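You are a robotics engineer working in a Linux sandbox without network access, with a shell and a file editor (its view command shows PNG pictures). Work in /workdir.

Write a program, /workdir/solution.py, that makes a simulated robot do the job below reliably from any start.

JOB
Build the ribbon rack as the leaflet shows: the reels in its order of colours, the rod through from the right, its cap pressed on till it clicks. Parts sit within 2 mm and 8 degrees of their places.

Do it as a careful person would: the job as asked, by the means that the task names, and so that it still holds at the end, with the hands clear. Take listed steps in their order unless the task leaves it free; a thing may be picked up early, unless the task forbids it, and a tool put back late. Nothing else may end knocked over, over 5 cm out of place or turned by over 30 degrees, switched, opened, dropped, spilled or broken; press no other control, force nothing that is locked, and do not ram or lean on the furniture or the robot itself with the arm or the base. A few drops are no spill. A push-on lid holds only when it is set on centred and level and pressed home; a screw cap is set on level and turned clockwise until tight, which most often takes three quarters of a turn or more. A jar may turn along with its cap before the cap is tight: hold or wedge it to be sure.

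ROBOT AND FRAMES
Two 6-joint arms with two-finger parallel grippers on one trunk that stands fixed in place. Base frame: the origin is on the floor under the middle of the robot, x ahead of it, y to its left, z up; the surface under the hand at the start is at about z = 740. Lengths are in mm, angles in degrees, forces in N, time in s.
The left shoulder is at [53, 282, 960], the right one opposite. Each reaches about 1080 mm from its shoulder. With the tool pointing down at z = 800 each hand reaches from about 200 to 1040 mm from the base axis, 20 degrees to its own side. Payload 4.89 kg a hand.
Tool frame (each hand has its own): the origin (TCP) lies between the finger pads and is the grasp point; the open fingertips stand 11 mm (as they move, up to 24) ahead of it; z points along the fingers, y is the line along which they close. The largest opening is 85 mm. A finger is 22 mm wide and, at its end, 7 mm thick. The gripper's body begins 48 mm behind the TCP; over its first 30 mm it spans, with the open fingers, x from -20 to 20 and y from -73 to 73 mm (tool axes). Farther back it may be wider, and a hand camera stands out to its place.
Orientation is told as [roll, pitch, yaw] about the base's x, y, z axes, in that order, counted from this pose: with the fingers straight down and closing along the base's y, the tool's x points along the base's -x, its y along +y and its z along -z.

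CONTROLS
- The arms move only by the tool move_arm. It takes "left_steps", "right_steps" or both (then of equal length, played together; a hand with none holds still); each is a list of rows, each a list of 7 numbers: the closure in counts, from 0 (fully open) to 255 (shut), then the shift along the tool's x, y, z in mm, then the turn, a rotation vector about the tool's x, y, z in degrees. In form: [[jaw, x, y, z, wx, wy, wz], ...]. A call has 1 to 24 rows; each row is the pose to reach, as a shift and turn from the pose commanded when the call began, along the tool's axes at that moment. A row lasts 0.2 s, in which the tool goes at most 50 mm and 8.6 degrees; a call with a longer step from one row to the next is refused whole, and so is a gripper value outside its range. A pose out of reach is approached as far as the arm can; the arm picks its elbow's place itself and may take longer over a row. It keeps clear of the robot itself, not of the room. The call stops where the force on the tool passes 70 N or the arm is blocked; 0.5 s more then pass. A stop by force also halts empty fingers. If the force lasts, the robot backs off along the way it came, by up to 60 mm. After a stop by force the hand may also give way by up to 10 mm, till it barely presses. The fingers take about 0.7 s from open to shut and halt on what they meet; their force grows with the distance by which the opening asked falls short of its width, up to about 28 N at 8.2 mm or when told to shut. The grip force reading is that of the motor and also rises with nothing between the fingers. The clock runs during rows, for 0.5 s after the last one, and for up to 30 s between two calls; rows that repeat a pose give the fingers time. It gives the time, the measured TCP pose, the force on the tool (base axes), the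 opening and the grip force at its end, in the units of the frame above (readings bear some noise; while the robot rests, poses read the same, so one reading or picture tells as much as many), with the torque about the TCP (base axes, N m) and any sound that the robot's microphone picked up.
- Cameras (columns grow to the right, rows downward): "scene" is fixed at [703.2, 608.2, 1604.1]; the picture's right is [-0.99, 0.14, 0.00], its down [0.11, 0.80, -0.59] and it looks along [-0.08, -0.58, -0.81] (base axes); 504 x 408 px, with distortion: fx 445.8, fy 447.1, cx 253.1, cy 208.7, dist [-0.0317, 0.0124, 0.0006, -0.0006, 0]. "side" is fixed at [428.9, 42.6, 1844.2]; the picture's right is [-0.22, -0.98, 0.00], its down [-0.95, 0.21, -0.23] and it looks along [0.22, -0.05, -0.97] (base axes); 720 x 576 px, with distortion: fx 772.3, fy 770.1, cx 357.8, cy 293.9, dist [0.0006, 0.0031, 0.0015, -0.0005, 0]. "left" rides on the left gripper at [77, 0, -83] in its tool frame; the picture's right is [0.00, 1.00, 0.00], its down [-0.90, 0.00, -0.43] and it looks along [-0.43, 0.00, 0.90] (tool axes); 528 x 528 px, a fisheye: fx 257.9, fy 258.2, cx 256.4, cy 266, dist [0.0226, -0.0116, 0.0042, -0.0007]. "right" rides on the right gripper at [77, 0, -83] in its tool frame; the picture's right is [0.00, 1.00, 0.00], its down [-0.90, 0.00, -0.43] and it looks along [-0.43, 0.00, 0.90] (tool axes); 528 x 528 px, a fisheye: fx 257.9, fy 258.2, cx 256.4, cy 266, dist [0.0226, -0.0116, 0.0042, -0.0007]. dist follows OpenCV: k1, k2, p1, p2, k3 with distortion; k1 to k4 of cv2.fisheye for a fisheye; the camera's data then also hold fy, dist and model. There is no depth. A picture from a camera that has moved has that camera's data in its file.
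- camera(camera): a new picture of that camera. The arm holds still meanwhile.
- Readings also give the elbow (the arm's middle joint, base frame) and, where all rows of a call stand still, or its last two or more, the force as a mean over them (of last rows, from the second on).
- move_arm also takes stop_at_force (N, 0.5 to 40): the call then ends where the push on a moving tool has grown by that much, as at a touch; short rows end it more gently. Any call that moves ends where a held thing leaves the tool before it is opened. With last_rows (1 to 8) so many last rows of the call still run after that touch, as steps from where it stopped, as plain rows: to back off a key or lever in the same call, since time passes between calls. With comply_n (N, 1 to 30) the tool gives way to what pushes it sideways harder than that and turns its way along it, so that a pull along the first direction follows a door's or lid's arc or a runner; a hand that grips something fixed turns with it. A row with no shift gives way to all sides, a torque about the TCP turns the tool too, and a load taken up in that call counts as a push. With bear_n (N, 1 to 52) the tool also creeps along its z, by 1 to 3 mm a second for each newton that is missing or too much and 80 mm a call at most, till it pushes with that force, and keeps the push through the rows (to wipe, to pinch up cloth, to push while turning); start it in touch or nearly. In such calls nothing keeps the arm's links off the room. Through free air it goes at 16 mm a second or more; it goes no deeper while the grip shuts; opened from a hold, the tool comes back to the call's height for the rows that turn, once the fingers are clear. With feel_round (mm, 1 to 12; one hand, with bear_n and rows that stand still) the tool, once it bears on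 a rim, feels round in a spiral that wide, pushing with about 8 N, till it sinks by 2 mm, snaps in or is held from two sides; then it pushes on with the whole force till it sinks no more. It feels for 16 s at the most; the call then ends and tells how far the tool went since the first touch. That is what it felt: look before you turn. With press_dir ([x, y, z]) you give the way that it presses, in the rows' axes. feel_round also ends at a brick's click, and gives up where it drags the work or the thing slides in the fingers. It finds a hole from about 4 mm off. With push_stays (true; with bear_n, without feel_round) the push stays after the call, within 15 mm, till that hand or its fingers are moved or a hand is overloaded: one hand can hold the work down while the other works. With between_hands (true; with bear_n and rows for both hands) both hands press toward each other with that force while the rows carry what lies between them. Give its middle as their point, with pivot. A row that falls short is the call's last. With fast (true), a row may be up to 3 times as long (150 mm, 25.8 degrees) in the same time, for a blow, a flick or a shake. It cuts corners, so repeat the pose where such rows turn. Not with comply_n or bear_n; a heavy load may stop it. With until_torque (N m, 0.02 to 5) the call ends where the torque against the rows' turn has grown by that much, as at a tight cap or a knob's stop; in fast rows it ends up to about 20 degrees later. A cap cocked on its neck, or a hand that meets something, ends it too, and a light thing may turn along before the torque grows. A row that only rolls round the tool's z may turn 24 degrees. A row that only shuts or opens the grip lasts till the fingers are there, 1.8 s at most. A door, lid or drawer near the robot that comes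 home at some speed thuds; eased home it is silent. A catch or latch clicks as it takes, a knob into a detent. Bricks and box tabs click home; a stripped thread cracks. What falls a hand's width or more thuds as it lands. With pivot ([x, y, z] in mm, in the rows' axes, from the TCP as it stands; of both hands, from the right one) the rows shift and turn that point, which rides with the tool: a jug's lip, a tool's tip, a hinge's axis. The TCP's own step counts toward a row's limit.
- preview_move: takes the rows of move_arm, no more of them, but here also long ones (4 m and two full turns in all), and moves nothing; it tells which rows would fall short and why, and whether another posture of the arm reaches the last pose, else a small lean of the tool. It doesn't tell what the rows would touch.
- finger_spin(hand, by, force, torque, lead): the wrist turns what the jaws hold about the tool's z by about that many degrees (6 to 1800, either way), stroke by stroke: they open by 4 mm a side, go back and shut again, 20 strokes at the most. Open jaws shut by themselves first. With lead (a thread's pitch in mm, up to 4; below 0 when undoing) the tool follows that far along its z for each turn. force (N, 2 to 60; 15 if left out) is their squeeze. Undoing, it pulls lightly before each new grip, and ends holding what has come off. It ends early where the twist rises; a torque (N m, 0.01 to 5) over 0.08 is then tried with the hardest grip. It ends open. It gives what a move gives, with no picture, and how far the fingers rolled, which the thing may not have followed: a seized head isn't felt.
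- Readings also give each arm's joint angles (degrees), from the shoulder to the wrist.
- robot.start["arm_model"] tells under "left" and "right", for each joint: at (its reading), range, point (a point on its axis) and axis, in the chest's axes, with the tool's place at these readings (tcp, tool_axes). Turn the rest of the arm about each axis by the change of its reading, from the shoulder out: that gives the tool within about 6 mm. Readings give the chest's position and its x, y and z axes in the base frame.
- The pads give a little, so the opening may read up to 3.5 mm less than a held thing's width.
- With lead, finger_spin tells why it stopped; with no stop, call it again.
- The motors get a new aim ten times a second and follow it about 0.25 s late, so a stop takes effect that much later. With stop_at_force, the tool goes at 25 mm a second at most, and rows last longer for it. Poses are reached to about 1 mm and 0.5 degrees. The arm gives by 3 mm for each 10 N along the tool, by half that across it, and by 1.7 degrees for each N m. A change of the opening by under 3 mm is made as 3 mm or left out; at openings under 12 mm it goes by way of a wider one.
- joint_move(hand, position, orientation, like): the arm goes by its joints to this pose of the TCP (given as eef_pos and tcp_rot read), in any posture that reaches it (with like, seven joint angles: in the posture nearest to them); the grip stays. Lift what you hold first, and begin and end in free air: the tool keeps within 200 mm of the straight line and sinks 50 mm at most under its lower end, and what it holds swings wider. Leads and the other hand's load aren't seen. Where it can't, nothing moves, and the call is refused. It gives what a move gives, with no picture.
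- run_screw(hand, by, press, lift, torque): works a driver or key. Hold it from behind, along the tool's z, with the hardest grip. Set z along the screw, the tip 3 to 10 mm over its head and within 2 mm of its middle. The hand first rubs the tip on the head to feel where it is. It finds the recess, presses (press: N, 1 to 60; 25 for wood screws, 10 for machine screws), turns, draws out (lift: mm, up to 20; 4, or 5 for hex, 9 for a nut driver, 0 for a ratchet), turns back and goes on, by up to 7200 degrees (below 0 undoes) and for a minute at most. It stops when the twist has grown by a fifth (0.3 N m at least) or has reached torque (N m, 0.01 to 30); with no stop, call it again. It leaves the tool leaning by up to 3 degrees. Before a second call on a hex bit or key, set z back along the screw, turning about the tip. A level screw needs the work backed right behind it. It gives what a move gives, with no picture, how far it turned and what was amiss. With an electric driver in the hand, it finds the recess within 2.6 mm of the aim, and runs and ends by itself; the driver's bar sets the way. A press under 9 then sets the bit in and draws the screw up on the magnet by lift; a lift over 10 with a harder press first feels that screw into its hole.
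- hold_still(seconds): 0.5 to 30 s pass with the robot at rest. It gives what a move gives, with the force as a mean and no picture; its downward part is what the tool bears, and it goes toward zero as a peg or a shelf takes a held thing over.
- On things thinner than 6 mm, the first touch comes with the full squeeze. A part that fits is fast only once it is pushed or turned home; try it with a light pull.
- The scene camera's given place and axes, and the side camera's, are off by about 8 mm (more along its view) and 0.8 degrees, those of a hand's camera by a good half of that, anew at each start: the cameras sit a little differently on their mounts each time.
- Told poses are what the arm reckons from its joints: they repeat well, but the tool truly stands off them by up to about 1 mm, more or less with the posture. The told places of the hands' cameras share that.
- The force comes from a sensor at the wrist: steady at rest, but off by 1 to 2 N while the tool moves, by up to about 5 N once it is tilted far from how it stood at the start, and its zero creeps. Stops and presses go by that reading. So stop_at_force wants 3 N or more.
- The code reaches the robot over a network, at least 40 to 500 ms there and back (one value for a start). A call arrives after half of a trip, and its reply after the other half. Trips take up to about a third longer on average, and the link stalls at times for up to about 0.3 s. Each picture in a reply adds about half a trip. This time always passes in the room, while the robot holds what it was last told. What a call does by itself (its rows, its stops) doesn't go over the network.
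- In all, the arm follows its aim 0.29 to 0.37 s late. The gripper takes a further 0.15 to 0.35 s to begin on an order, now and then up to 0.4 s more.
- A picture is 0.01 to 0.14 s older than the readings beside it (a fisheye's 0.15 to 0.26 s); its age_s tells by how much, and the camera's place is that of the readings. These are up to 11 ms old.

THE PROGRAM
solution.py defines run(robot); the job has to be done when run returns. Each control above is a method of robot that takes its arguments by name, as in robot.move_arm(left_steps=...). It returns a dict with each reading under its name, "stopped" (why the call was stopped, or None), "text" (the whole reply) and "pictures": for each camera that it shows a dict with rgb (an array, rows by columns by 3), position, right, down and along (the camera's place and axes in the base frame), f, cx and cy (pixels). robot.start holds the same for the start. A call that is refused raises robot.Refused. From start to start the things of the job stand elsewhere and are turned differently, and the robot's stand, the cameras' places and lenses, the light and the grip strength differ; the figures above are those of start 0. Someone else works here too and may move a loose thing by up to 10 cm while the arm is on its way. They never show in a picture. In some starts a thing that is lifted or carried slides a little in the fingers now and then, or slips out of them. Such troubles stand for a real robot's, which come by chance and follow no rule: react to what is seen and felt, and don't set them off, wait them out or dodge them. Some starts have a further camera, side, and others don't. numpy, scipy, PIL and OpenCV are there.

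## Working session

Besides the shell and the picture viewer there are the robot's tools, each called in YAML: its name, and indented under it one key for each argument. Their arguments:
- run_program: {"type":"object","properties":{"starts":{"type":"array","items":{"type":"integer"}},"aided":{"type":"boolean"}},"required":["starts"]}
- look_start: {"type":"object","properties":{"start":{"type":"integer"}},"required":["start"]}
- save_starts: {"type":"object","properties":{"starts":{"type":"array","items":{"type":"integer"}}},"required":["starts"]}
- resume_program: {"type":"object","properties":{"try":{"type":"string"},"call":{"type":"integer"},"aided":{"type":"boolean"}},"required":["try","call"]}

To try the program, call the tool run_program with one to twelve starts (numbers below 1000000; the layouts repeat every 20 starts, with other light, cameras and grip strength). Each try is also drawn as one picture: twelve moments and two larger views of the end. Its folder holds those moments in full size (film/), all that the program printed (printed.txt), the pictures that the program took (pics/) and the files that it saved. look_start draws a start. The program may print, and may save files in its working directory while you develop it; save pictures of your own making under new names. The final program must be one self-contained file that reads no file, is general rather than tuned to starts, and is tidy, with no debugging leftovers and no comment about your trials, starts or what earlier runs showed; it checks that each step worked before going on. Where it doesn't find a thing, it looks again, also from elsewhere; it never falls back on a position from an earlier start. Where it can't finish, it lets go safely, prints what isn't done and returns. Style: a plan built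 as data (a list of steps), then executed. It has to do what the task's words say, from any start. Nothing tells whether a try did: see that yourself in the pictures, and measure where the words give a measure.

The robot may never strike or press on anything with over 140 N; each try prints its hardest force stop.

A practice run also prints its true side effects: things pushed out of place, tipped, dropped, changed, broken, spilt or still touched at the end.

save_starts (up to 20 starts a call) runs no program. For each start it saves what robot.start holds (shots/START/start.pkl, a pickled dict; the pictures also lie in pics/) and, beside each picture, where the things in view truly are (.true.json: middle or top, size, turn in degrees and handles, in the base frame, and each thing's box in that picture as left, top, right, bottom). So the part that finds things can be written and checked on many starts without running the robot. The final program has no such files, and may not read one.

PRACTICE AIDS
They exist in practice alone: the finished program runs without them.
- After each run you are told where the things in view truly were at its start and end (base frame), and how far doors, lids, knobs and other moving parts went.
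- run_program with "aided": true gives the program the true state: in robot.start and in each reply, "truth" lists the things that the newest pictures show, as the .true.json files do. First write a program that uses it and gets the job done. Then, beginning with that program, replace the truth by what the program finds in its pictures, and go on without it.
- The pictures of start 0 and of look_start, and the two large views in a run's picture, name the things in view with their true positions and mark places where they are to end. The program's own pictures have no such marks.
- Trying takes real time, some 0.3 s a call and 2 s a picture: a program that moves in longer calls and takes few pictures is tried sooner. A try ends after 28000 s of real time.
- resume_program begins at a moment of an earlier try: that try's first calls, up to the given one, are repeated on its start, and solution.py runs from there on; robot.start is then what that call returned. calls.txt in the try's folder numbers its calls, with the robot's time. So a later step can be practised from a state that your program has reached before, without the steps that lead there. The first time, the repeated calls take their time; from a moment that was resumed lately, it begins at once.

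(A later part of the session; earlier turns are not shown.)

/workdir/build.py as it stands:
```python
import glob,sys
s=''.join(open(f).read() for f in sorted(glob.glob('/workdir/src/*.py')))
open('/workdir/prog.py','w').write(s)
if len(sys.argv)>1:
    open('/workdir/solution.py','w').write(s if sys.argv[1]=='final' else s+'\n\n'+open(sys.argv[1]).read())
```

```bash
cd /workdir && cat src/80_steps.py src/90_plan.py tail_dev.py ov.py ed.py; cat cfg.json; ls runs
```

```text
# --------------------------------------------------------------------------
# The steps. Each one checks its own result and raises Setback if it is wrong.
# --------------------------------------------------------------------------
HARDEST_PRESS = 52.0                # N on the cap


def spot(bench, thing, views):
    """Finds a thing that lies in its usual way."""
    guesses = bench.search(thing, views, thing.kind.rests[:1])
    if guesses and guesses[0].merit > SURE:
        bench.note(thing, guesses[0].pose)
    else:
        bench.find(thing)


def survey(bench):
    """Finds the table and the kit, and calibrates the hands' cameras on the base."""
    things = bench.things
    for thing in things.values():
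        thing.pose, thing.leeway = thing.pose if thing is bench.room else None, None
    views = bench.overview()
    middle, foot = find_table(views)
    bench.table = middle[0] - 390, foot[0] + 170, middle[1] - 585, middle[1] + 585
    bench.note(bench.room, on_table(*foot, 0))
    spot(bench, bench.base, views)
    close = [bench.look_at(hand, bench.base.middle, 230, yaw if hand is bench.right else -yaw, slant)
             for hand in (bench.right, bench.left) for yaw, slant in ((-80, 25), (-35, 50), (0, 5), (45, 35), (90, 15))]
    bench.note(bench.base, calibrate(bench.hands, close, bench.base, [bench.room]))

    full = Thing("holder", FULL_HOLDER, "wood")
    spot(bench, full, views)
    bench.note(things["holder"], full.pose)
    sort_plates(bench, [full.pose @ pose(slot) for slot in HOLDER_SLOTS], views)
    sort_reels(bench, views)
    spot(bench, things["ruler"], views)
    spot(bench, things["rod"], views)
    rod = things["rod"].pose
    bench.note(things["stand"], on_table(*place(rod, (-116, 0, 0))[:2], heading(rod)))
    spot(bench, things["cap"], views)


def sort_plates(bench, slots, views):
    """The two darkest plates in the holder are the cheeks."""
    search = Search(Thing("plate", DIVIDER), views, [])

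    def lightness(slot):
        top = place(slot, np.c_[np.zeros(12), arc(14, (0, 48), step=30)])
        return np.median([sample(views[v].tones, views[v].project(top))[:, 2] for v in search.best_views(top[0], 3)])

    slots = sorted(slots, key=lightness)
    for kind, own in ((CHEEK, slots[:2]), (DIVIDER, slots[2:])):
        plates = [thing for thing in bench.things.values() if thing.kind is kind]
        for plate, slot in zip(plates, sorted(own, key=lambda slot: slot[1, 3])):
            bench.note(plate, slot, LOOSE)


def sort_reels(bench, views):
    """Finds the reels by their shape, then tells them apart by hue."""
    any_reel, found = Thing("reel", REEL), []
    for guess in bench.search(any_reel, views, REEL.rests[:1]):
        if guess.merit > SURE and all(gap(guess.pose, other)[0] > 40 for other in found):
            found.append(guess.pose)
    search, colours = Search(any_reel, views, []), list(RIBBONS)
    errors = np.array([[search.hue_error(at, colour) for at in found] for colour in colours])
    for c, f in zip(*linear_sum_assignment(errors ** 2)):
        bench.note(bench.things[f"{colours[c]} reel"], found[f])
    for colour in colours:
        if bench.things[f"{colour} reel"].leeway is None:
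            bench.find(bench.things[f"{colour} reel"])


def well_placed(at):
    return abs(wrap(heading(at) + 90)) < 20 and 500 < at[0, 3] < 790 and abs(at[1, 3]) < 160 and at[2, 2] > 0.999


def face_base(bench):
    """Stands the base with its pegs toward the robot, where both hands reach both of its ends."""
    base = bench.base
    if well_placed(base.pose):
        return
    skyline = bench.skyline(base)
    footprint = np.array(list(itertools.product(np.linspace(-1, 1, 27), np.linspace(-1, 1, 11), [0])))

    def crowding(at):
        return sum(weight * sample(skyline, TableMap.cells(place(at, footprint * (127 + margin, 53 + margin, 0)))).any()
                   for margin, weight in ((0, 1e4), (15, 150), (35, 80)))

    places = [on_table(x, y, yaw) for x in range(520, 760, 15) for y in range(-135, 136, 15) for yaw in (-102, -90, -78)]
    goal = min(places, key=lambda at: crowding(at) + gap(at, on_table(640, 0, -90))[0] + 5 * abs(heading(at) + 90))
    grip = take(bench, base, [goal], 18 * Z)
    if grip is None:
        return move_aside(bench, base) or face_base(bench)
    set_down(bench, grip.hand, goal)
    if not well_placed(base.pose):
        raise Setback("the base does not face the robot")


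def rack_views(bench, hand, x):
    """Pictures of the rack about a place along it, from the front and from above."""
    target, ahead = place(bench.base.pose, (x, AXIS_Y, AXIS_Z)), heading(bench.base.pose) + 90
    inward = 1 if hand is bench.right else -1
    views = [bench.look_at(hand, target, 215, ahead + inward * yaw, slant) for yaw, slant in ((25, 50), (0, 8))]
    bench.sight(bench.base, views, 2, 1)
    return views


def check_seat(bench, thing, seat, views, play=(0, 0, 0)):
    """Makes sure that a thing is in its seat, with more pictures where the given ones leave a doubt."""
    if not (views and bench.shows_at(thing, views, seat) and sits(bench, thing, seat, play)):
        views = rack_views(bench, bench.right if seat[0, 3] > 0 else bench.left, seat[0, 3])
        if not bench.shows_at(thing, views, seat):
            bench.lose(thing)
    if thing.leeway is None or not sits(bench, thing, seat, play):
        thing.seat = None
        bench.done.discard(thing.name)
        raise Setback(f"the {thing.name} does not sit in its place")
    thing.seat = inverse(bench.base.pose) @ thing.pose


def seat_part(bench, thing, seat):
    """Sets a cheek, a divider, a reel or the ruler into the base."""
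    views = []
    if not sits(bench, thing, seat):
        grip = fetch(bench, thing, seat)
        let_in(bench, grip)
        thing.pose = bench.base.pose @ seat
        views = [release(bench, grip.hand, LOOSE)]
        bench.sight(bench.base, views, 2, 1)
    check_seat(bench, thing, seat, views)


def inspect(bench):
    """Looks the whole rack over; the step of a part that is amiss comes due again."""
    views = rack_views(bench, bench.left, -70) + rack_views(bench, bench.right, 70)
    for step in PLAN:
        if step.seat is not None and step.title in bench.done:
            check_seat(bench, bench.things[step.title], step.seat, views)


def rack_x(bench, at):
    return (inverse(bench.base.pose) @ at)[0, 3]


def watch_rod(bench, hand):
    """Pictures of the rod's way in, by the hand that holds it and by the other one."""
    mouth = place(bench.base.pose, (CHEEK_FACE + 30, AXIS_Y, AXIS_Z))
    ahead, watcher = heading(bench.base.pose) + 90, bench.other(hand)
    views = [bench.look_at(watcher, mouth, 220, ahead + yaw, slant) for yaw, slant in ((-40, 20), (-15, 62))]
    return views + [hand.look()]


def feed_rod(bench, grip):
    """Leads the held rod through the holes as far as the fingers can go."""
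    hand, rod = grip.hand, grip.hand.load
    stages = [ROD_LENGTH - 20, (ROD_LENGTH + grip.short) / 2, grip.short]
    for nudge in NUDGES:
        out = min(ROD.approach[0], rack_x(bench, rod.pose) - CHEEK_FACE + 8)
        line_up(bench, grip, (out, *nudge), lambda: watch_rod(bench, hand))
        bench.park(bench.other(hand))
        for stage in [stage for stage in stages if stage < out]:
            before = bench.base.pose
            stopped = hand.move(tool_at(bench, grip, (stage, *nudge)), mm=5, guard=4)
            bench.sight(bench.base, [hand.look()], 3, 1)
            if stopped or not close_by(before, bench.base.pose, 3, 1):
                break
        else:
            return
    raise Setback("the rod does not pass the holes")


def pusher(bench, hand, x):
    """The shut fingers, pointing down, with their side at x on the rod's axis and the camera over the rack."""
    outward = 1 if hand is bench.right else -1
    axes = np.diag([-outward, outward, -1.0])
    return bench.base.pose @ pose((x + 11 * outward, AXIS_Y, AXIS_Z + fingertip(0) - 11), axes)


def push_knob(bench):
    """The right hand's shut fingers push the rod's knob up to the cheek, and stay behind it."""
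    hand, rod = bench.right, bench.things["rod"]
    hand.set_jaw(0)
    knob = rack_x(bench, rod.pose)
    bench.travel(hand, pusher(bench, hand, knob + KNOB_LENGTH + 12))
    for attempt in range(5):
        views = [hand.look()]
        bench.sight(bench.base, views, 3, 1)
        knob = min(knob, rack_x(bench, hand.tool) - 11 - KNOB_LENGTH)
        if not bench.shows_at(rod, views, pose((max(knob, CHEEK_FACE), AXIS_Y, ROD_Z))):
            bench.lose(rod)
            raise Setback("the rod's knob is not where it was")
        knob = rack_x(bench, rod.pose)
        if attempt and knob < CHEEK_FACE + 1:
            return
        hand.move(pusher(bench, hand, CHEEK_FACE + KNOB_LENGTH + 0.2), mm=4, guard=GUARD)
    raise Setback("the rod does not go home")


def thread_rod(bench, rod, seat):
    """Leads the rod in from the right and pushes it home."""
    if not sits(bench, rod, seat, (ROD.short + 10, 1, 1)):
        grip = fetch(bench, rod, seat, [bench.right])
        outside = tool_at(bench, grip, ROD.approach)
        if not sits(bench, rod, seat, (ROD_LENGTH, 15, 25)):
            bench.travel(grip.hand, outside)
        try:
            feed_rod(bench, grip)
        except Setback:
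            if grip.hand.load:
                grip.hand.move(outside, mm=5, guard=GUARD)
            raise
        release(bench, grip.hand, LOOSE)
    push_knob(bench)
    rod.seat = inverse(bench.base.pose) @ rod.pose
    bench.right.move(shifted(bench.right.tool, 10 * bench.base.pose[:3, 0]))


def start_cap(bench, cap, seat):
    """Takes the cap and slips it over the rod's tip, with the other hand behind the knob."""
    grip = fetch(bench, cap, seat, [bench.left])
    bench.travel(grip.hand, tool_at(bench, grip, CAP.approach))
    push_knob(bench)
    bench.right.backing = True
    for nudge in 2 * NUDGES:
        line_up(bench, grip, np.add(CAP.approach, (0, *nudge)))
        grip.hand.move(tool_at(bench, grip, (-grip.short, *nudge)), mm=2.5, guard=GUARD)
        if seat_error(bench, cap, grip.goal)[0][0] > -CAP.short:
            return release(bench, grip.hand, LOOSE)
        grip.hand.move(tool_at(bench, grip, (CAP.approach[0], *nudge)), mm=5)
    raise Setback("the cap does not go over the rod")


def squeeze(bench, clicks):
    """Both hands' shut fingers close in on cap and knob till the cap clicks, then draw back."""
    link, axis = bench.left.link, bench.base.pose[:3, 0]

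    def advance(mm):
        link.call("move_arm", **{f"{hand.side}_steps": [[SHUT, mm, 0, 0, 0, 0, 0]] * 2 for hand in bench.hands})
        return np.subtract(bench.right.reading("force"), bench.left.reading("force")) @ axis / 2

    unloaded, gone = advance(-2), 0
    while link.clicks == clicks and gone < 22:
        gone += 0.8
        if abs(advance(0.8) - unloaded) > HARDEST_PRESS:
            break
    advance(-gone - 5)


def press_cap(bench, cap, seat):
    """Sets the cap on the rod's left end and presses it on till it clicks."""
    link, hand = bench.left.link, bench.left
    clicks = link.clicks
    if sits(bench, cap, seat, (CAP.short + 3, 1, 1)):
        push_knob(bench)
        bench.right.backing = True
    else:
        start_cap(bench, cap, seat)
    hand.set_jaw(0)
    bench.travel(hand, pusher(bench, hand, rack_x(bench, cap.pose) - CAP_LENGTH - 10))
    hand.move(pusher(bench, hand, -CHEEK_FACE - CAP_LENGTH), mm=2.5, guard=3)
    squeeze(bench, clicks)
    bench.right.backing = False
    views = [hand.look() for hand in bench.hands]
    bench.sight(bench.base, views, 3, 1)
    check_seat(bench, cap, seat, views)


# --------------------------------------------------------------------------
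# The plan, in the leaflet's order
# --------------------------------------------------------------------------
@dataclass
class Step:
    title: str                      # for a part, its name
    action: callable
    seat: np.ndarray = None         # the part's place in the rack


PLAN = [
    Step("finding the kit", survey),
    Step("standing the base", face_base),
    Step("left cheek", seat_part, pose((-CHEEK_X, AXIS_Y, SLOT_FLOOR))),
    Step("right cheek", seat_part, pose((CHEEK_X, AXIS_Y, SLOT_FLOOR))),
    *(Step(f"divider {n}", seat_part, pose(((n - 3.5) * PITCH, AXIS_Y, SLOT_FLOOR))) for n in range(1, 7)),
    *(Step(f"{colour} reel", seat_part, pose(((n - 3) * PITCH, AXIS_Y, AXIS_Z))) for n, colour in enumerate(RIBBONS)),
    Step("the check before the rod", inspect),
    Step("rod", thread_rod, pose((CHEEK_FACE, AXIS_Y, ROD_Z))),
    Step("cap", press_cap, pose((-CHEEK_FACE - 0.5, AXIS_Y, ROD_Z))),
    Step("ruler", seat_part, pose((0, PEG_Y, BASE_TOP))),
    Step("the last check", inspect),
]
ATTEMPTS = 8


def recover(bench):
    """After a setback: lifts the hands, empties the fingers and finds what is lost."""
    for hand in bench.hands:
        hand.backing = False
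        hand.move(shifted(hand.tool, max(0, TABLE + 140 - hand.tool[2, 3]) * Z), mm=25)
    for hand in bench.hands:
        if hand.load:
            put_away(bench, hand)
    if PLAN[0].title in bench.done:
        for thing in bench.things.values():
            if thing.leeway is None:
                bench.find(thing)


def carry_out(bench, step):
    if step.seat is None:
        step.action(bench)
    else:
        step.action(bench, bench.things[step.title], step.seat)
    bench.done.add(step.title)


def run(robot):
    bench, setbacks, troubled = Bench(robot), collections.Counter(), False
    while due := [step for step in PLAN if step.title not in bench.done]:
        if setbacks[due[0].title] == ATTEMPTS:
            break
        try:
            if troubled:
                recover(bench)
            carry_out(bench, due[0])
            troubled = False
        except Setback as setback:
            print(f"{due[0].title}: {setback}")
            setbacks[due[0].title] += 1
            troubled = True
    for hand in bench.hands:
        hand.backing = False
        bench.park(hand)
    print("not done: " + ", ".join(step.title for step in due) if due else "the rack is built")
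# ---- dev tail ----
import pickle, time, os, json, traceback, sys
np.set_printoptions(precision=1, suppress=True, linewidth=200)
CFG = json.load(open('/workdir/cfg.json'))
LOG = open('log.txt', 'w'); STATES = open('states.pkl', 'wb')
D = type('D', (), dict(n=0, bench=None, t=0.0, truth=None, cpu=0))
def log(*a): print(f'[{D.n} {D.t:.0f}s]', *a, file=LOG, flush=True)
def dump(b):
    return dict(table=b.table, done=set(b.done), things={k: {f: getattr(t, f) for f in ('pose', 'leeway', 'seat')} for k, t in b.things.items()},
                hands={h.side: dict(mount=h.mount, offset=h.offset, jaw=h.jaw, load=h.load and h.load.name, held=h.held, backing=h.backing) for h in b.hands},
                readings={k: v for k, v in b.left.link.readings.items() if k not in ('pictures',)})
def restore(b, s):
    b.table = s['table']; b.done = s.get('done', set())
    for k, v in s['things'].items(): b.things[k].__dict__.update(v)
    for h in b.hands:
        h.__dict__.update(s['hands'][h.side]); h.load = h.load and b.things[h.load]
_call = Link.call
def call(self, control, **a):
    if D.bench: pickle.dump((D.n, dump(D.bench)), STATES); STATES.flush()
    r = _call(self, control, **a); D.n += 1; D.t = r.get('time', D.t)
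    if control == 'camera': D.truth = r.get('truth')
    heard = [l for l in r['text'].split('\n') if 'heard' in l or 'sound' in l]
    if r.get('stopped') or heard or ('left_steps' in a and 'right_steps' in a):
        sides = [s for s in ('left', 'right') if s + '_steps' in a]
        log('  !', (r.get('stopped') or '')[:75], heard, *[(s, np.array(r[s + '_eef_pos']), np.array(r[s + '_force'])) for s in sides])
    return r
Link.call = call
def versus(t):
    names = {'base': 'rack base'}
    own = names.get(t.name) or {CHEEK: 'end cheek', DIVIDER: 'divider', REEL: 'ribbon reel'}.get(t.kind)
    c = [np.array(q['centre']) for q in (D.truth or []) if q['name'] == own and 'centre' in q]
    if not c or t.pose is None: return ''
    e = min((t.middle - q for q in c), key=norm)
    return f'err{e}'
_near = Search.near
def near(self, at, *a, **k):
    t = time.process_time(); g = _near(self, at, *a, **k); D.last = f'm{g.merit:.2f} q{g.quality:.2f} n{g.support} moved{place(g.pose, g.shape.middle) - place(at, g.shape.middle)} {gap(g.pose, at)[1]:.1f}deg cpu{time.process_time() - t:.1f}'
    return g
Search.near = near
def wrapm(cls, name, after):
    f = getattr(cls, name) if cls else globals()[name]
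    def g(*a, **k):
        r = None
        try:
            r = f(*a, **k); return r
        finally:
            try: after(r, *a, **k)
            except Exception as e: log('logfail', name, repr(e))
    if cls: setattr(cls, name, g)
    else: globals()[name] = g
wrapm(Bench, 'sight', lambda r, b, t, *a, **k: log('  sight', t.name, D.last, versus(t)))
wrapm(Bench, 'shows_held', lambda r, b, h, *a: log('  held', h.load.name, D.last, versus(h.load), 'w', h.width))
wrapm(Bench, 'search', lambda r, b, t, v, rests, *a, **k: log('  search', t.name, len(v), 'views', 'rests' if rests else 'free', *[f'{g.merit:.2f}{g.pose[:3, 3].round()}' for g in r[:3]]))
wrapm(Bench, 'find', lambda r, b, t: log('  find', t.name, t.leeway is not None, versus(t)))
wrapm(None, 'choose_grip', lambda g, b, t, *a, **k: log('  grip', t.name, g and f"{g.hand.side} c{g.cost:.1f} t{tilt(g.start @ g.tool):.0f}/{tilt(g.goal @ g.tool):.0f} s{g.short:.0f}"))
wrapm(Hand, 'fingers', lambda r, h, o: log('  fingers', h.side, o, '->', h.width))
_print = print
def print(*a, **k):
    if not k: log('PRINT', *a)
    _print(*a, **k)
_init = Bench.__init__
def init(self, robot):
    _init(self, robot); D.bench = self
    res = CFG.get('resume')
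    if res:
        f = open(f"/workdir/runs/{res['try']}/states.pkl", 'rb')
        while True:
            n, s = pickle.load(f)
            if n == res['call']: break
        restore(self, s); D.n = n
        if 'step' in res: self.done = {p.title for p in PLAN[:[p.title for p in PLAN].index(res['step'])]}
    if CFG.get('until'): PLAN[:] = PLAN[:[p.title for p in PLAN].index(CFG['until']) + 1]
Bench.__init__ = init
_carry = carry_out
def carry_out(b, step):
    log('STEP', step.title, f'cpu {time.process_time():.0f}'); return _carry(b, step)
_fit = fit
def fit(views, guesses, *a, **k):
    _fit(views, guesses, *a, **k); D.fit = guesses[0]
wrapm(Bench, 'shows_at', lambda r, b, t, v, s: log('  shows', t.name, r, f'q{D.fit.quality:.2f} n{D.fit.support}', (inverse(b.base.pose) @ D.fit.pose)[:3, 3] - s[:3, 3], versus(t)))
_run = run
def run(robot):
    try: _run(robot)
    except Exception:
        log(traceback.format_exc()); _print('CRASH', traceback.format_exc()[-300:])
    if D.bench: pickle.dump((D.n, dump(D.bench)), STATES); STATES.flush()
    log('END', f'cpu {time.process_time():.0f}')
# usage: ov.py RUN n1 n2 ... [-c crop] [-r raw]; draws the program's world on its pictures
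from off import *
import json
from PIL import Image
def states(run):
    f=open(f'/workdir/runs/{run}/states.pkl','rb'); S={}
    while True:
        try: n,s=pickle.load(f); S[n]=s
        except EOFError: return S
def bench_at(s):
    r=R0(); r.start=s['readings']; b=Bench(r); b.table=s['table']
    for k,v in s['things'].items(): b.things[k].__dict__.update(v)
    for h in b.hands: h.__dict__.update(s['hands'][h.side]); h.load=h.load and b.things[h.load]
    return b
def view_at(run,n,S,b=None):
    cams=[int(l.split()[0]) for l in open(f'/workdir/runs/{run}/calls.txt') if 'camera' in l]
    files=sorted(glob.glob(f'/workdir/runs/{run}/pics/*.png'),key=lambda f:int(f.split('/')[-1].split('_')[0]))
    f=files[cams.index(n)-len(cams)]
    j=json.load(open(f[:-4]+'.json')); j['rgb']=np.array(Image.open(f).convert('RGB')); side=f[:-4].split('_')[-1]
    own=bench_at(S[n]); v=View(getattr(own,side),j)
    if b: v.hand=getattr(b,side)
    return own,v
if __name__=='__main__':
    run=glob.glob(f'/workdir/runs/{sys.argv[1]}*')[0].split('/')[-1]; S=states(run); ims=[]
    args=sys.argv[2:]; raw='-r' in args; full='-f' in args
    for n in [int(a) for a in args if a[0]!='-']:
        b,v=view_at(run,n,S)
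        im=draw(v,[] if raw else [(t.shape,t.pose) for t in b.known(b.room)],scale=2)
        im=cv2.resize(im,None,fx=.62,fy=.62,interpolation=cv2.INTER_AREA) if full else im[300:940,200:840]
        cv2.putText(im,str(n),(5,20),0,.7,(0,255,255),2); ims.append(im)
    k=min(len(ims),3 if len(ims)!=4 else 2)
    while len(ims)%k: ims.append(ims[0]*0)
    cv2.imwrite('/workdir/v/a.png',np.vstack([np.hstack(ims[i:i+k]) for i in range(0,len(ims),k)]))
def sub(p,*pairs):
    p='/workdir/src/'+[f for f in __import__('os').listdir('/workdir/src') if f.startswith(p)][0]; s=open(p).read()
    for a,b in zip(pairs[::2],pairs[1::2]):
        if isinstance(a,tuple):
            i=s.index(a[0]); j=s.index(a[1],i+1) if a[1] else len(s); s=s[:i]+b+s[j:]
        else:
            assert s.count(a)==1,(s.count(a),a); s=s.replace(a,b)
    open(p,'w').write(s)
{"resume":{"try":"009_start60","call":259}}
002_start0
003_start0
004_start0
005_start20
005_start21
005_start22
005_start23
005_start24
005_start25
006_start40
006_start41
006_start42
006_start43
006_start44
006_start45
006_start46
006_start47
006_start48
006_start49
007_start50
007_start51
007_start52
007_start53
007_start54
007_start55
007_start56
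007_start57
007_start58
007_start59
008_start60
008_start63
009_start60
010_start60
```

```bash
cd /workdir && cat runs/010_start60/log.txt | sed -n '/STEP rod/,$p' | cut -c1-220 | head -90; sed -n '298,400p' runs/010_start60/calls.txt | cut -c1-120; ls runs/010_start60 runs/010_start60/film
```

```text
[300 726s] STEP rod cpu 8
[300 726s]   grip rod right c1.8 t0/0 s88
[302 735s]   sight rod m1.66 q0.69 n70 moved[ 1.9 -1.2  0. ] 0.5deg cpu0.1 
[304 739s]   sight rod m1.54 q0.71 n60 moved[0.3 0.3 0. ] 0.0deg cpu0.1 
[305 742s]   fingers right 0 -> 7.6
[311 755s]   held rod m1.10 q0.66 n148 moved[-1.1 -0.8 -0.7] 0.3deg cpu0.3  w 7.6
[311 755s]   sight base m1.27 q0.73 n1151 moved[0.5 0.2 0.3] 0.2deg cpu0.8 err[0.4 0.5 0.1]
[317 766s]   held rod m1.14 q0.68 n156 moved[ 0.1  0.8 -0.4] 0.1deg cpu0.3  w 7.6
[317 766s]   sight base m1.28 q0.75 n1168 moved[0.1 0.  0. ] 0.1deg cpu0.9 err[0.5 0.6 0.1]
[321 779s]   sight base m0.00 q0.00 n0 moved[0. 0. 0.] 0.0deg cpu0.2 err[0.5 0.6 0.1]
[322 783s] PRINT rod: the base is not where it was
[326 791s]   held rod m0.86 q0.54 n32 moved[ -0.2  -2.  -14.4] 0.9deg cpu0.1  w 7.6
[328 796s]   fingers right 14 -> 14.5
[330 799s]   sight rod m1.26 q0.43 n40 moved[-0.3 -0.1  0. ] 0.4deg cpu0.1 
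[332 806s]   search base 1 views rests 1.59[714. -28. 741.] 1.58[714. -28. 741.] 1.58[714. -28. 741.]
[332 806s]   find base True err[-0.2  0.3  0.5]
[332 806s] STEP rod cpu 16
[332 806s]   grip rod right c2.6 t2/4 s88
[334 822s]   sight rod m1.35 q0.47 n51 moved[0.2 0.1 0. ] 0.4deg cpu0.1 
[336 826s]   sight rod m1.30 q0.57 n48 moved[ 2.1 -0.1  0.1] 0.9deg cpu0.1 
[337 829s]   fingers right 0 -> 7.6
[344 845s]   held rod m1.07 q0.59 n133 moved[-0.9 -2.3 -4.8] 1.5deg cpu0.3  w 7.6
[344 845s]   sight base m1.25 q0.73 n1145 moved[ 0.7  0.2 -0.4] 0.3deg cpu0.9 err[0.4 0.5 0.1]
[350 857s]   held rod m1.09 q0.61 n136 moved[-0.3  1.6  1.1] 0.2deg cpu0.3  w 7.6
[350 857s]   sight base m1.25 q0.73 n1137 moved[0.1 0.2 0.1] 0.1deg cpu0.9 err[0.5 0.7 0.2]
[356 868s]   held rod m1.07 q0.60 n137 moved[-0.   0.  -0.5] 0.0deg cpu0.3  w 7.6
[356 868s]   sight base m1.27 q0.74 n1153 moved[ 0.1 -0.1 -0.2] 0.1deg cpu0.8 err[ 0.5  0.6 -0. ]
[359 880s]   ! stopped in row 6 (right hand): the force on the tool changed by as much as  [] ('right', array([ 703.3, -339.7,  806.9]), array([ 0.3,  1.1, -2.2]))
[360 880s]   sight base m0.00 q0.00 n0 moved[0. 0. 0.] 0.0deg cpu0.2 err[ 0.5 -3.4 -0. ]
[361 882s] PRINT rod: the base is not where it was
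[365 891s]   held rod m0.92 q0.57 n29 moved[-0.6 -0.  -2.9] 3.3deg cpu0.1  w 7.6
[367 896s]   fingers right 14 -> 13.6
[369 899s]   sight rod m1.26 q0.35 n35 moved[ 1.2  3.5 -0. ] 1.6deg cpu0.1 
[371 906s]   search base 1 views rests 1.55[714. -24. 741.] 1.55[714. -24. 741.] 1.54[714. -24. 741.]
[371 906s]   find base True err[-0.2  0.   0.4]
[371 906s] STEP rod cpu 30
[371 906s]   grip rod right c2.6 t2/4 s88
[373 922s]   sight rod m1.34 q0.39 n42 moved[-1.4 -2.5  0.1] 1.0deg cpu0.1 
[373 922s]   grip rod right c2.6 t2/4 s88
[375 931s]   sight rod m1.38 q0.45 n49 moved[-0.9  0.1  0.1] 0.6deg cpu0.1 
[377 935s]   sight rod m1.36 q0.60 n50 moved[0.4 0.2 0.1] 0.2deg cpu0.1 
[378 938s]   fingers right 0 -> 7.6
[384 952s]   held rod m1.16 q0.66 n149 moved[ 0.2  0.2 -2.6] 0.1deg cpu0.3  w 7.6
[384 952s]   sight base m1.27 q0.73 n1150 moved[ 0.8  0.2 -0.4] 0.2deg cpu0.9 err[0.6 0.3 0. ]
[389 967s]   sight base m0.31 q0.30 n6 moved[4.4 0.  0. ] 0.5deg cpu0.2 err[0.6 0.3 0. ]
[390 971s] PRINT rod: the base is not where it was
[394 980s]   held rod m0.90 q0.53 n25 moved[ 0.6 -0.6 -3.3] 1.5deg cpu0.1  w 7.6
[396 985s]   fingers right 14 -> 14.5
[398 987s]   sight rod m1.23 q0.39 n36 moved[-0.   2.3 -0. ] 0.1deg cpu0.1 
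[400 994s]   search base 1 views rests 1.56[714. -24. 740.] 1.56[714. -24. 740.] 1.56[714. -24. 740.]
[400 994s]   find base True err[-0.3  0.2  0.3]
[400 994s] STEP rod cpu 48
[400 994s]   grip rod right c2.6 t2/4 s88
[402 1009s]   sight rod m1.38 q0.42 n47 moved[-1.3 -2.9  0.1] 1.0deg cpu0.1 
[402 1009s]   grip rod right c2.6 t2/4 s88
[404 1018s]   sight rod m1.35 q0.39 n42 moved[0.1 0.2 0. ] 0.0deg cpu0.1 
[406 1022s]   sight rod m1.38 q0.62 n53 moved[-0.7  0.1  0. ] 0.4deg cpu0.1 
[407 1025s]   fingers right 0 -> 8.1
[413 1039s]   held rod m1.10 q0.67 n153 moved[-0.6 -0.5 -1. ] 0.6deg cpu0.3  w 7.6
[413 1039s]   sight base m1.26 q0.73 n1143 moved[ 1.1  0.1 -0.4] 0.2deg cpu0.9 err[ 0.8  0.4 -0.2]
[419 1050s]   held rod m1.14 q0.69 n160 moved[-0.3 -0.2 -0.2] 0.1deg cpu0.3  w 7.6
[419 1050s]   sight base m1.24 q0.71 n1118 moved[-0.   0.  -0.2] 0.1deg cpu0.8 err[ 0.7  0.4 -0.4]
[424 1066s]   sight base m0.67 q0.65 n13 moved[ 4.9 -0.6 -0. ] 0.0deg cpu0.3 err[ 0.7  0.4 -0.4]
[425 1069s] PRINT rod: the base is not where it was
[430 1080s]   held rod m0.58 q0.37 n19 moved[-0.2 -0.2  0.2] 2.1deg cpu0.1  w 7.6
[432 1085s]   fingers right 14 -> 14.5
[434 1088s]   sight rod m1.36 q0.54 n49 moved[-1.6  2.7 -0.1] 0.1deg cpu0.1 
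[436 1095s]   search base 1 views rests 1.54[714. -24. 741.] 1.54[714. -24. 741.] 1.54[714. -24. 741.]
[436 1095s]   find base True err[0.2 0.  0.5]
[436 1095s] STEP rod cpu 67
[436 1095s]   grip rod right c2.6 t2/4 s88
[438 1110s]   sight rod m1.40 q0.49 n54 moved[ 0.3 -1.9  0.1] 0.4deg cpu0.1 
[440 1114s]   sight rod m1.27 q0.54 n45 moved[ 2.3 -0.   0.1] 0.9deg cpu0.1 
[442 1118s]   fingers right 0 -> 7.6
[449 1135s]   held rod m1.24 q0.71 n161 moved[-0.1 -1.4 -1.9] 0.1deg cpu0.3  w 7.6
[449 1135s]   sight base m1.25 q0.72 n1125 moved[ 0.9  0.3 -0.5] 0.2deg cpu0.8 err[1.  0.4 0. ]
[455 1146s]   held rod m1.26 q0.75 n167 moved[-0.1 -3.  -0.1] 0.2deg cpu0.3  w 7.6
[455 1146s]   sight base m1.23 q0.70 n1101 moved[-0.2 -0.1 -0.2] 0.0deg cpu0.9 err[ 0.8  0.3 -0.1]
[461 1158s]   held rod m1.16 q0.64 n144 moved[-0.2  1.3 -0. ] 0.0deg cpu0.3  w 7.6
[461 1158s]   sight base m1.24 q0.71 n1110 moved[0.1 0.1 0. ] 0.1deg cpu0.9 err[ 0.9  0.3 -0.1]
[465 1170s]   sight base m0.98 q0.95 n19 moved[0.  0.3 0. ] 0.5deg cpu0.3 err[ 0.9  0.7 -0.1]
[467 1175s]   sight base m1.07 q0.84 n144 moved[0.7 0.4 0.4] 0.4deg cpu0.3 err[1.5 0.9 0.3]
[469 1181s]   sight base m0.98 q0.51 n193 moved[ 0.1 -0.2  0.3] 0.3deg cpu0.3 err[1.6 0.8 0.6]
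[470 1184s]   fingers right 14 -> 14.5
[474 1189s]   sight base m1.07 q0.93 n89 moved[ 0.3 -0.1 -0.1] 0.4deg cpu0.3 err[1.9 0.7 0.5]
[474 1189s]   shows rod True q0.63 n43 [-0.8 -0.3 -1.4] 
[477 1198s]   sight base m0.88 q0.50 n176 moved[-0.2 -0.2 -0.1] 0.4deg cpu0.3 err[1.9 0.7 0.5]
[477 1198s] PRINT rod: the base is not where it was
[481 1208s]   search base 1 views rests 1.39[714. -24. 741.] 1.38[714. -24. 741.] 1.38[714. -24. 741.]
[483 1216s]   search base 2 views rests 1.37[714. -24. 740.] 1.37[714. -24. 740.] 1.37[714. -24. 740.]
298 722.1 s camera
299 725.8 s move_arm
300 726.1 s camera
301 734.9 s move_arm
302 735.3 s camera
303 739.3 s move_arm
304 739.7 s camera
305 741.8 s move_arm
306 745.6 s move_arm
307 751.2 s move_arm
308 751.5 s camera
309 754.9 s move_arm
310 755.3 s camera
311 755.8 s camera
312 759.0 s move_arm
313 762.4 s move_arm
314 762.8 s camera
315 766.2 s move_arm
316 766.6 s camera
317 767.2 s camera
318 770.4 s move_arm
319 776.0 s move_arm
320 778.8 s move_arm
321 779.1 s camera
322 782.7 s move_arm
323 784.3 s move_arm
324 786.6 s move_arm
325 791.4 s move_arm
326 791.8 s camera
327 794.7 s move_arm
328 796.5 s move_arm
329 798.8 s move_arm
330 799.1 s camera
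331 806.2 s move_arm
332 806.6 s camera
333 821.7 s move_arm
334 822.0 s camera
335 826.0 s move_arm
336 826.3 s camera
337 828.7 s move_arm
338 833.8 s move_arm
339 839.2 s move_arm
340 841.3 s move_arm
341 841.7 s camera
342 845.1 s move_arm
343 845.4 s camera
344 846.1 s camera
345 849.3 s move_arm
346 852.8 s move_arm
347 853.1 s camera
348 856.6 s move_arm
349 856.9 s camera
350 857.5 s camera
351 860.7 s move_arm
352 864.0 s move_arm
353 864.4 s camera
354 867.8 s move_arm
355 868.1 s camera
356 868.7 s camera
357 872.0 s move_arm
358 877.4 s move_arm
359 879.5 s move_arm
360 879.8 s camera
361 882.4 s move_arm
362 884.1 s move_arm
363 886.1 s move_arm
364 891.0 s move_arm
365 891.4 s camera
366 894.5 s move_arm
367 896.4 s move_arm
368 898.6 s move_arm
369 899.1 s camera
370 906.0 s move_arm
371 906.4 s camera
372 922.0 s move_arm
373 922.4 s camera
374 931.0 s move_arm
375 931.4 s camera
376 935.4 s move_arm
377 935.9 s camera
378 938.0 s move_arm
379 943.1 s move_arm
380 948.6 s move_arm
381 948.9 s camera
382 952.3 s move_arm
383 952.8 s camera
384 953.3 s camera
385 956.6 s move_arm
386 962.1 s move_arm
387 964.1 s move_arm
388 967.1 s move_arm
389 967.5 s camera
390 971.0 s move_arm
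391 972.6 s move_arm
392 974.6 s move_arm
393 979.5 s move_arm
394 979.8 s camera
395 982.9 s move_arm
396 984.7 s move_arm
397 987.0 s move_arm
398 987.3 s camera
399 994.3 s move_arm
400 994.7 s camera
runs/010_start60:
calls.txt
film
film.png
log.txt
pics
printed.txt
solution.py
states.pkl

runs/010_start60/film:
00_426s.png
01_481s.png
02_536s.png
03_595s.png
04_663s.png
05_739s.png
06_822s.png
07_922s.png
08_1022s.png
09_1135s.png
10_1259s.png
11_1385s.png
```

```bash
cd /workdir && export OMP_NUM_THREADS=1 OPENBLAS_NUM_THREADS=1 && python3 build.py && python3 ov.py 010 458 460 461 467 474 477 -f 2>&1 | tail -3; grep -n camera runs/010_start60/calls.txt | sed -n '/^45[0-9]/,$p' | head -20
```

```text
452:452 1142.9 s camera
454:454 1146.7 s camera
455:455 1147.2 s camera
458:458 1154.1 s camera
460:460 1157.9 s camera
461:461 1158.4 s camera
465:465 1170.4 s camera
467:467 1175.3 s camera
469:469 1181.2 s camera
472:472 1186.2 s camera
474:474 1189.7 s camera
477:477 1198.3 s camera
481:481 1209.0 s camera
483:483 1216.8 s camera
486:486 1232.2 s camera
490:490 1243.0 s camera
492:492 1249.3 s camera
495:495 1263.1 s camera
497:497 1274.6 s camera
499:499 1278.5 s camera
```

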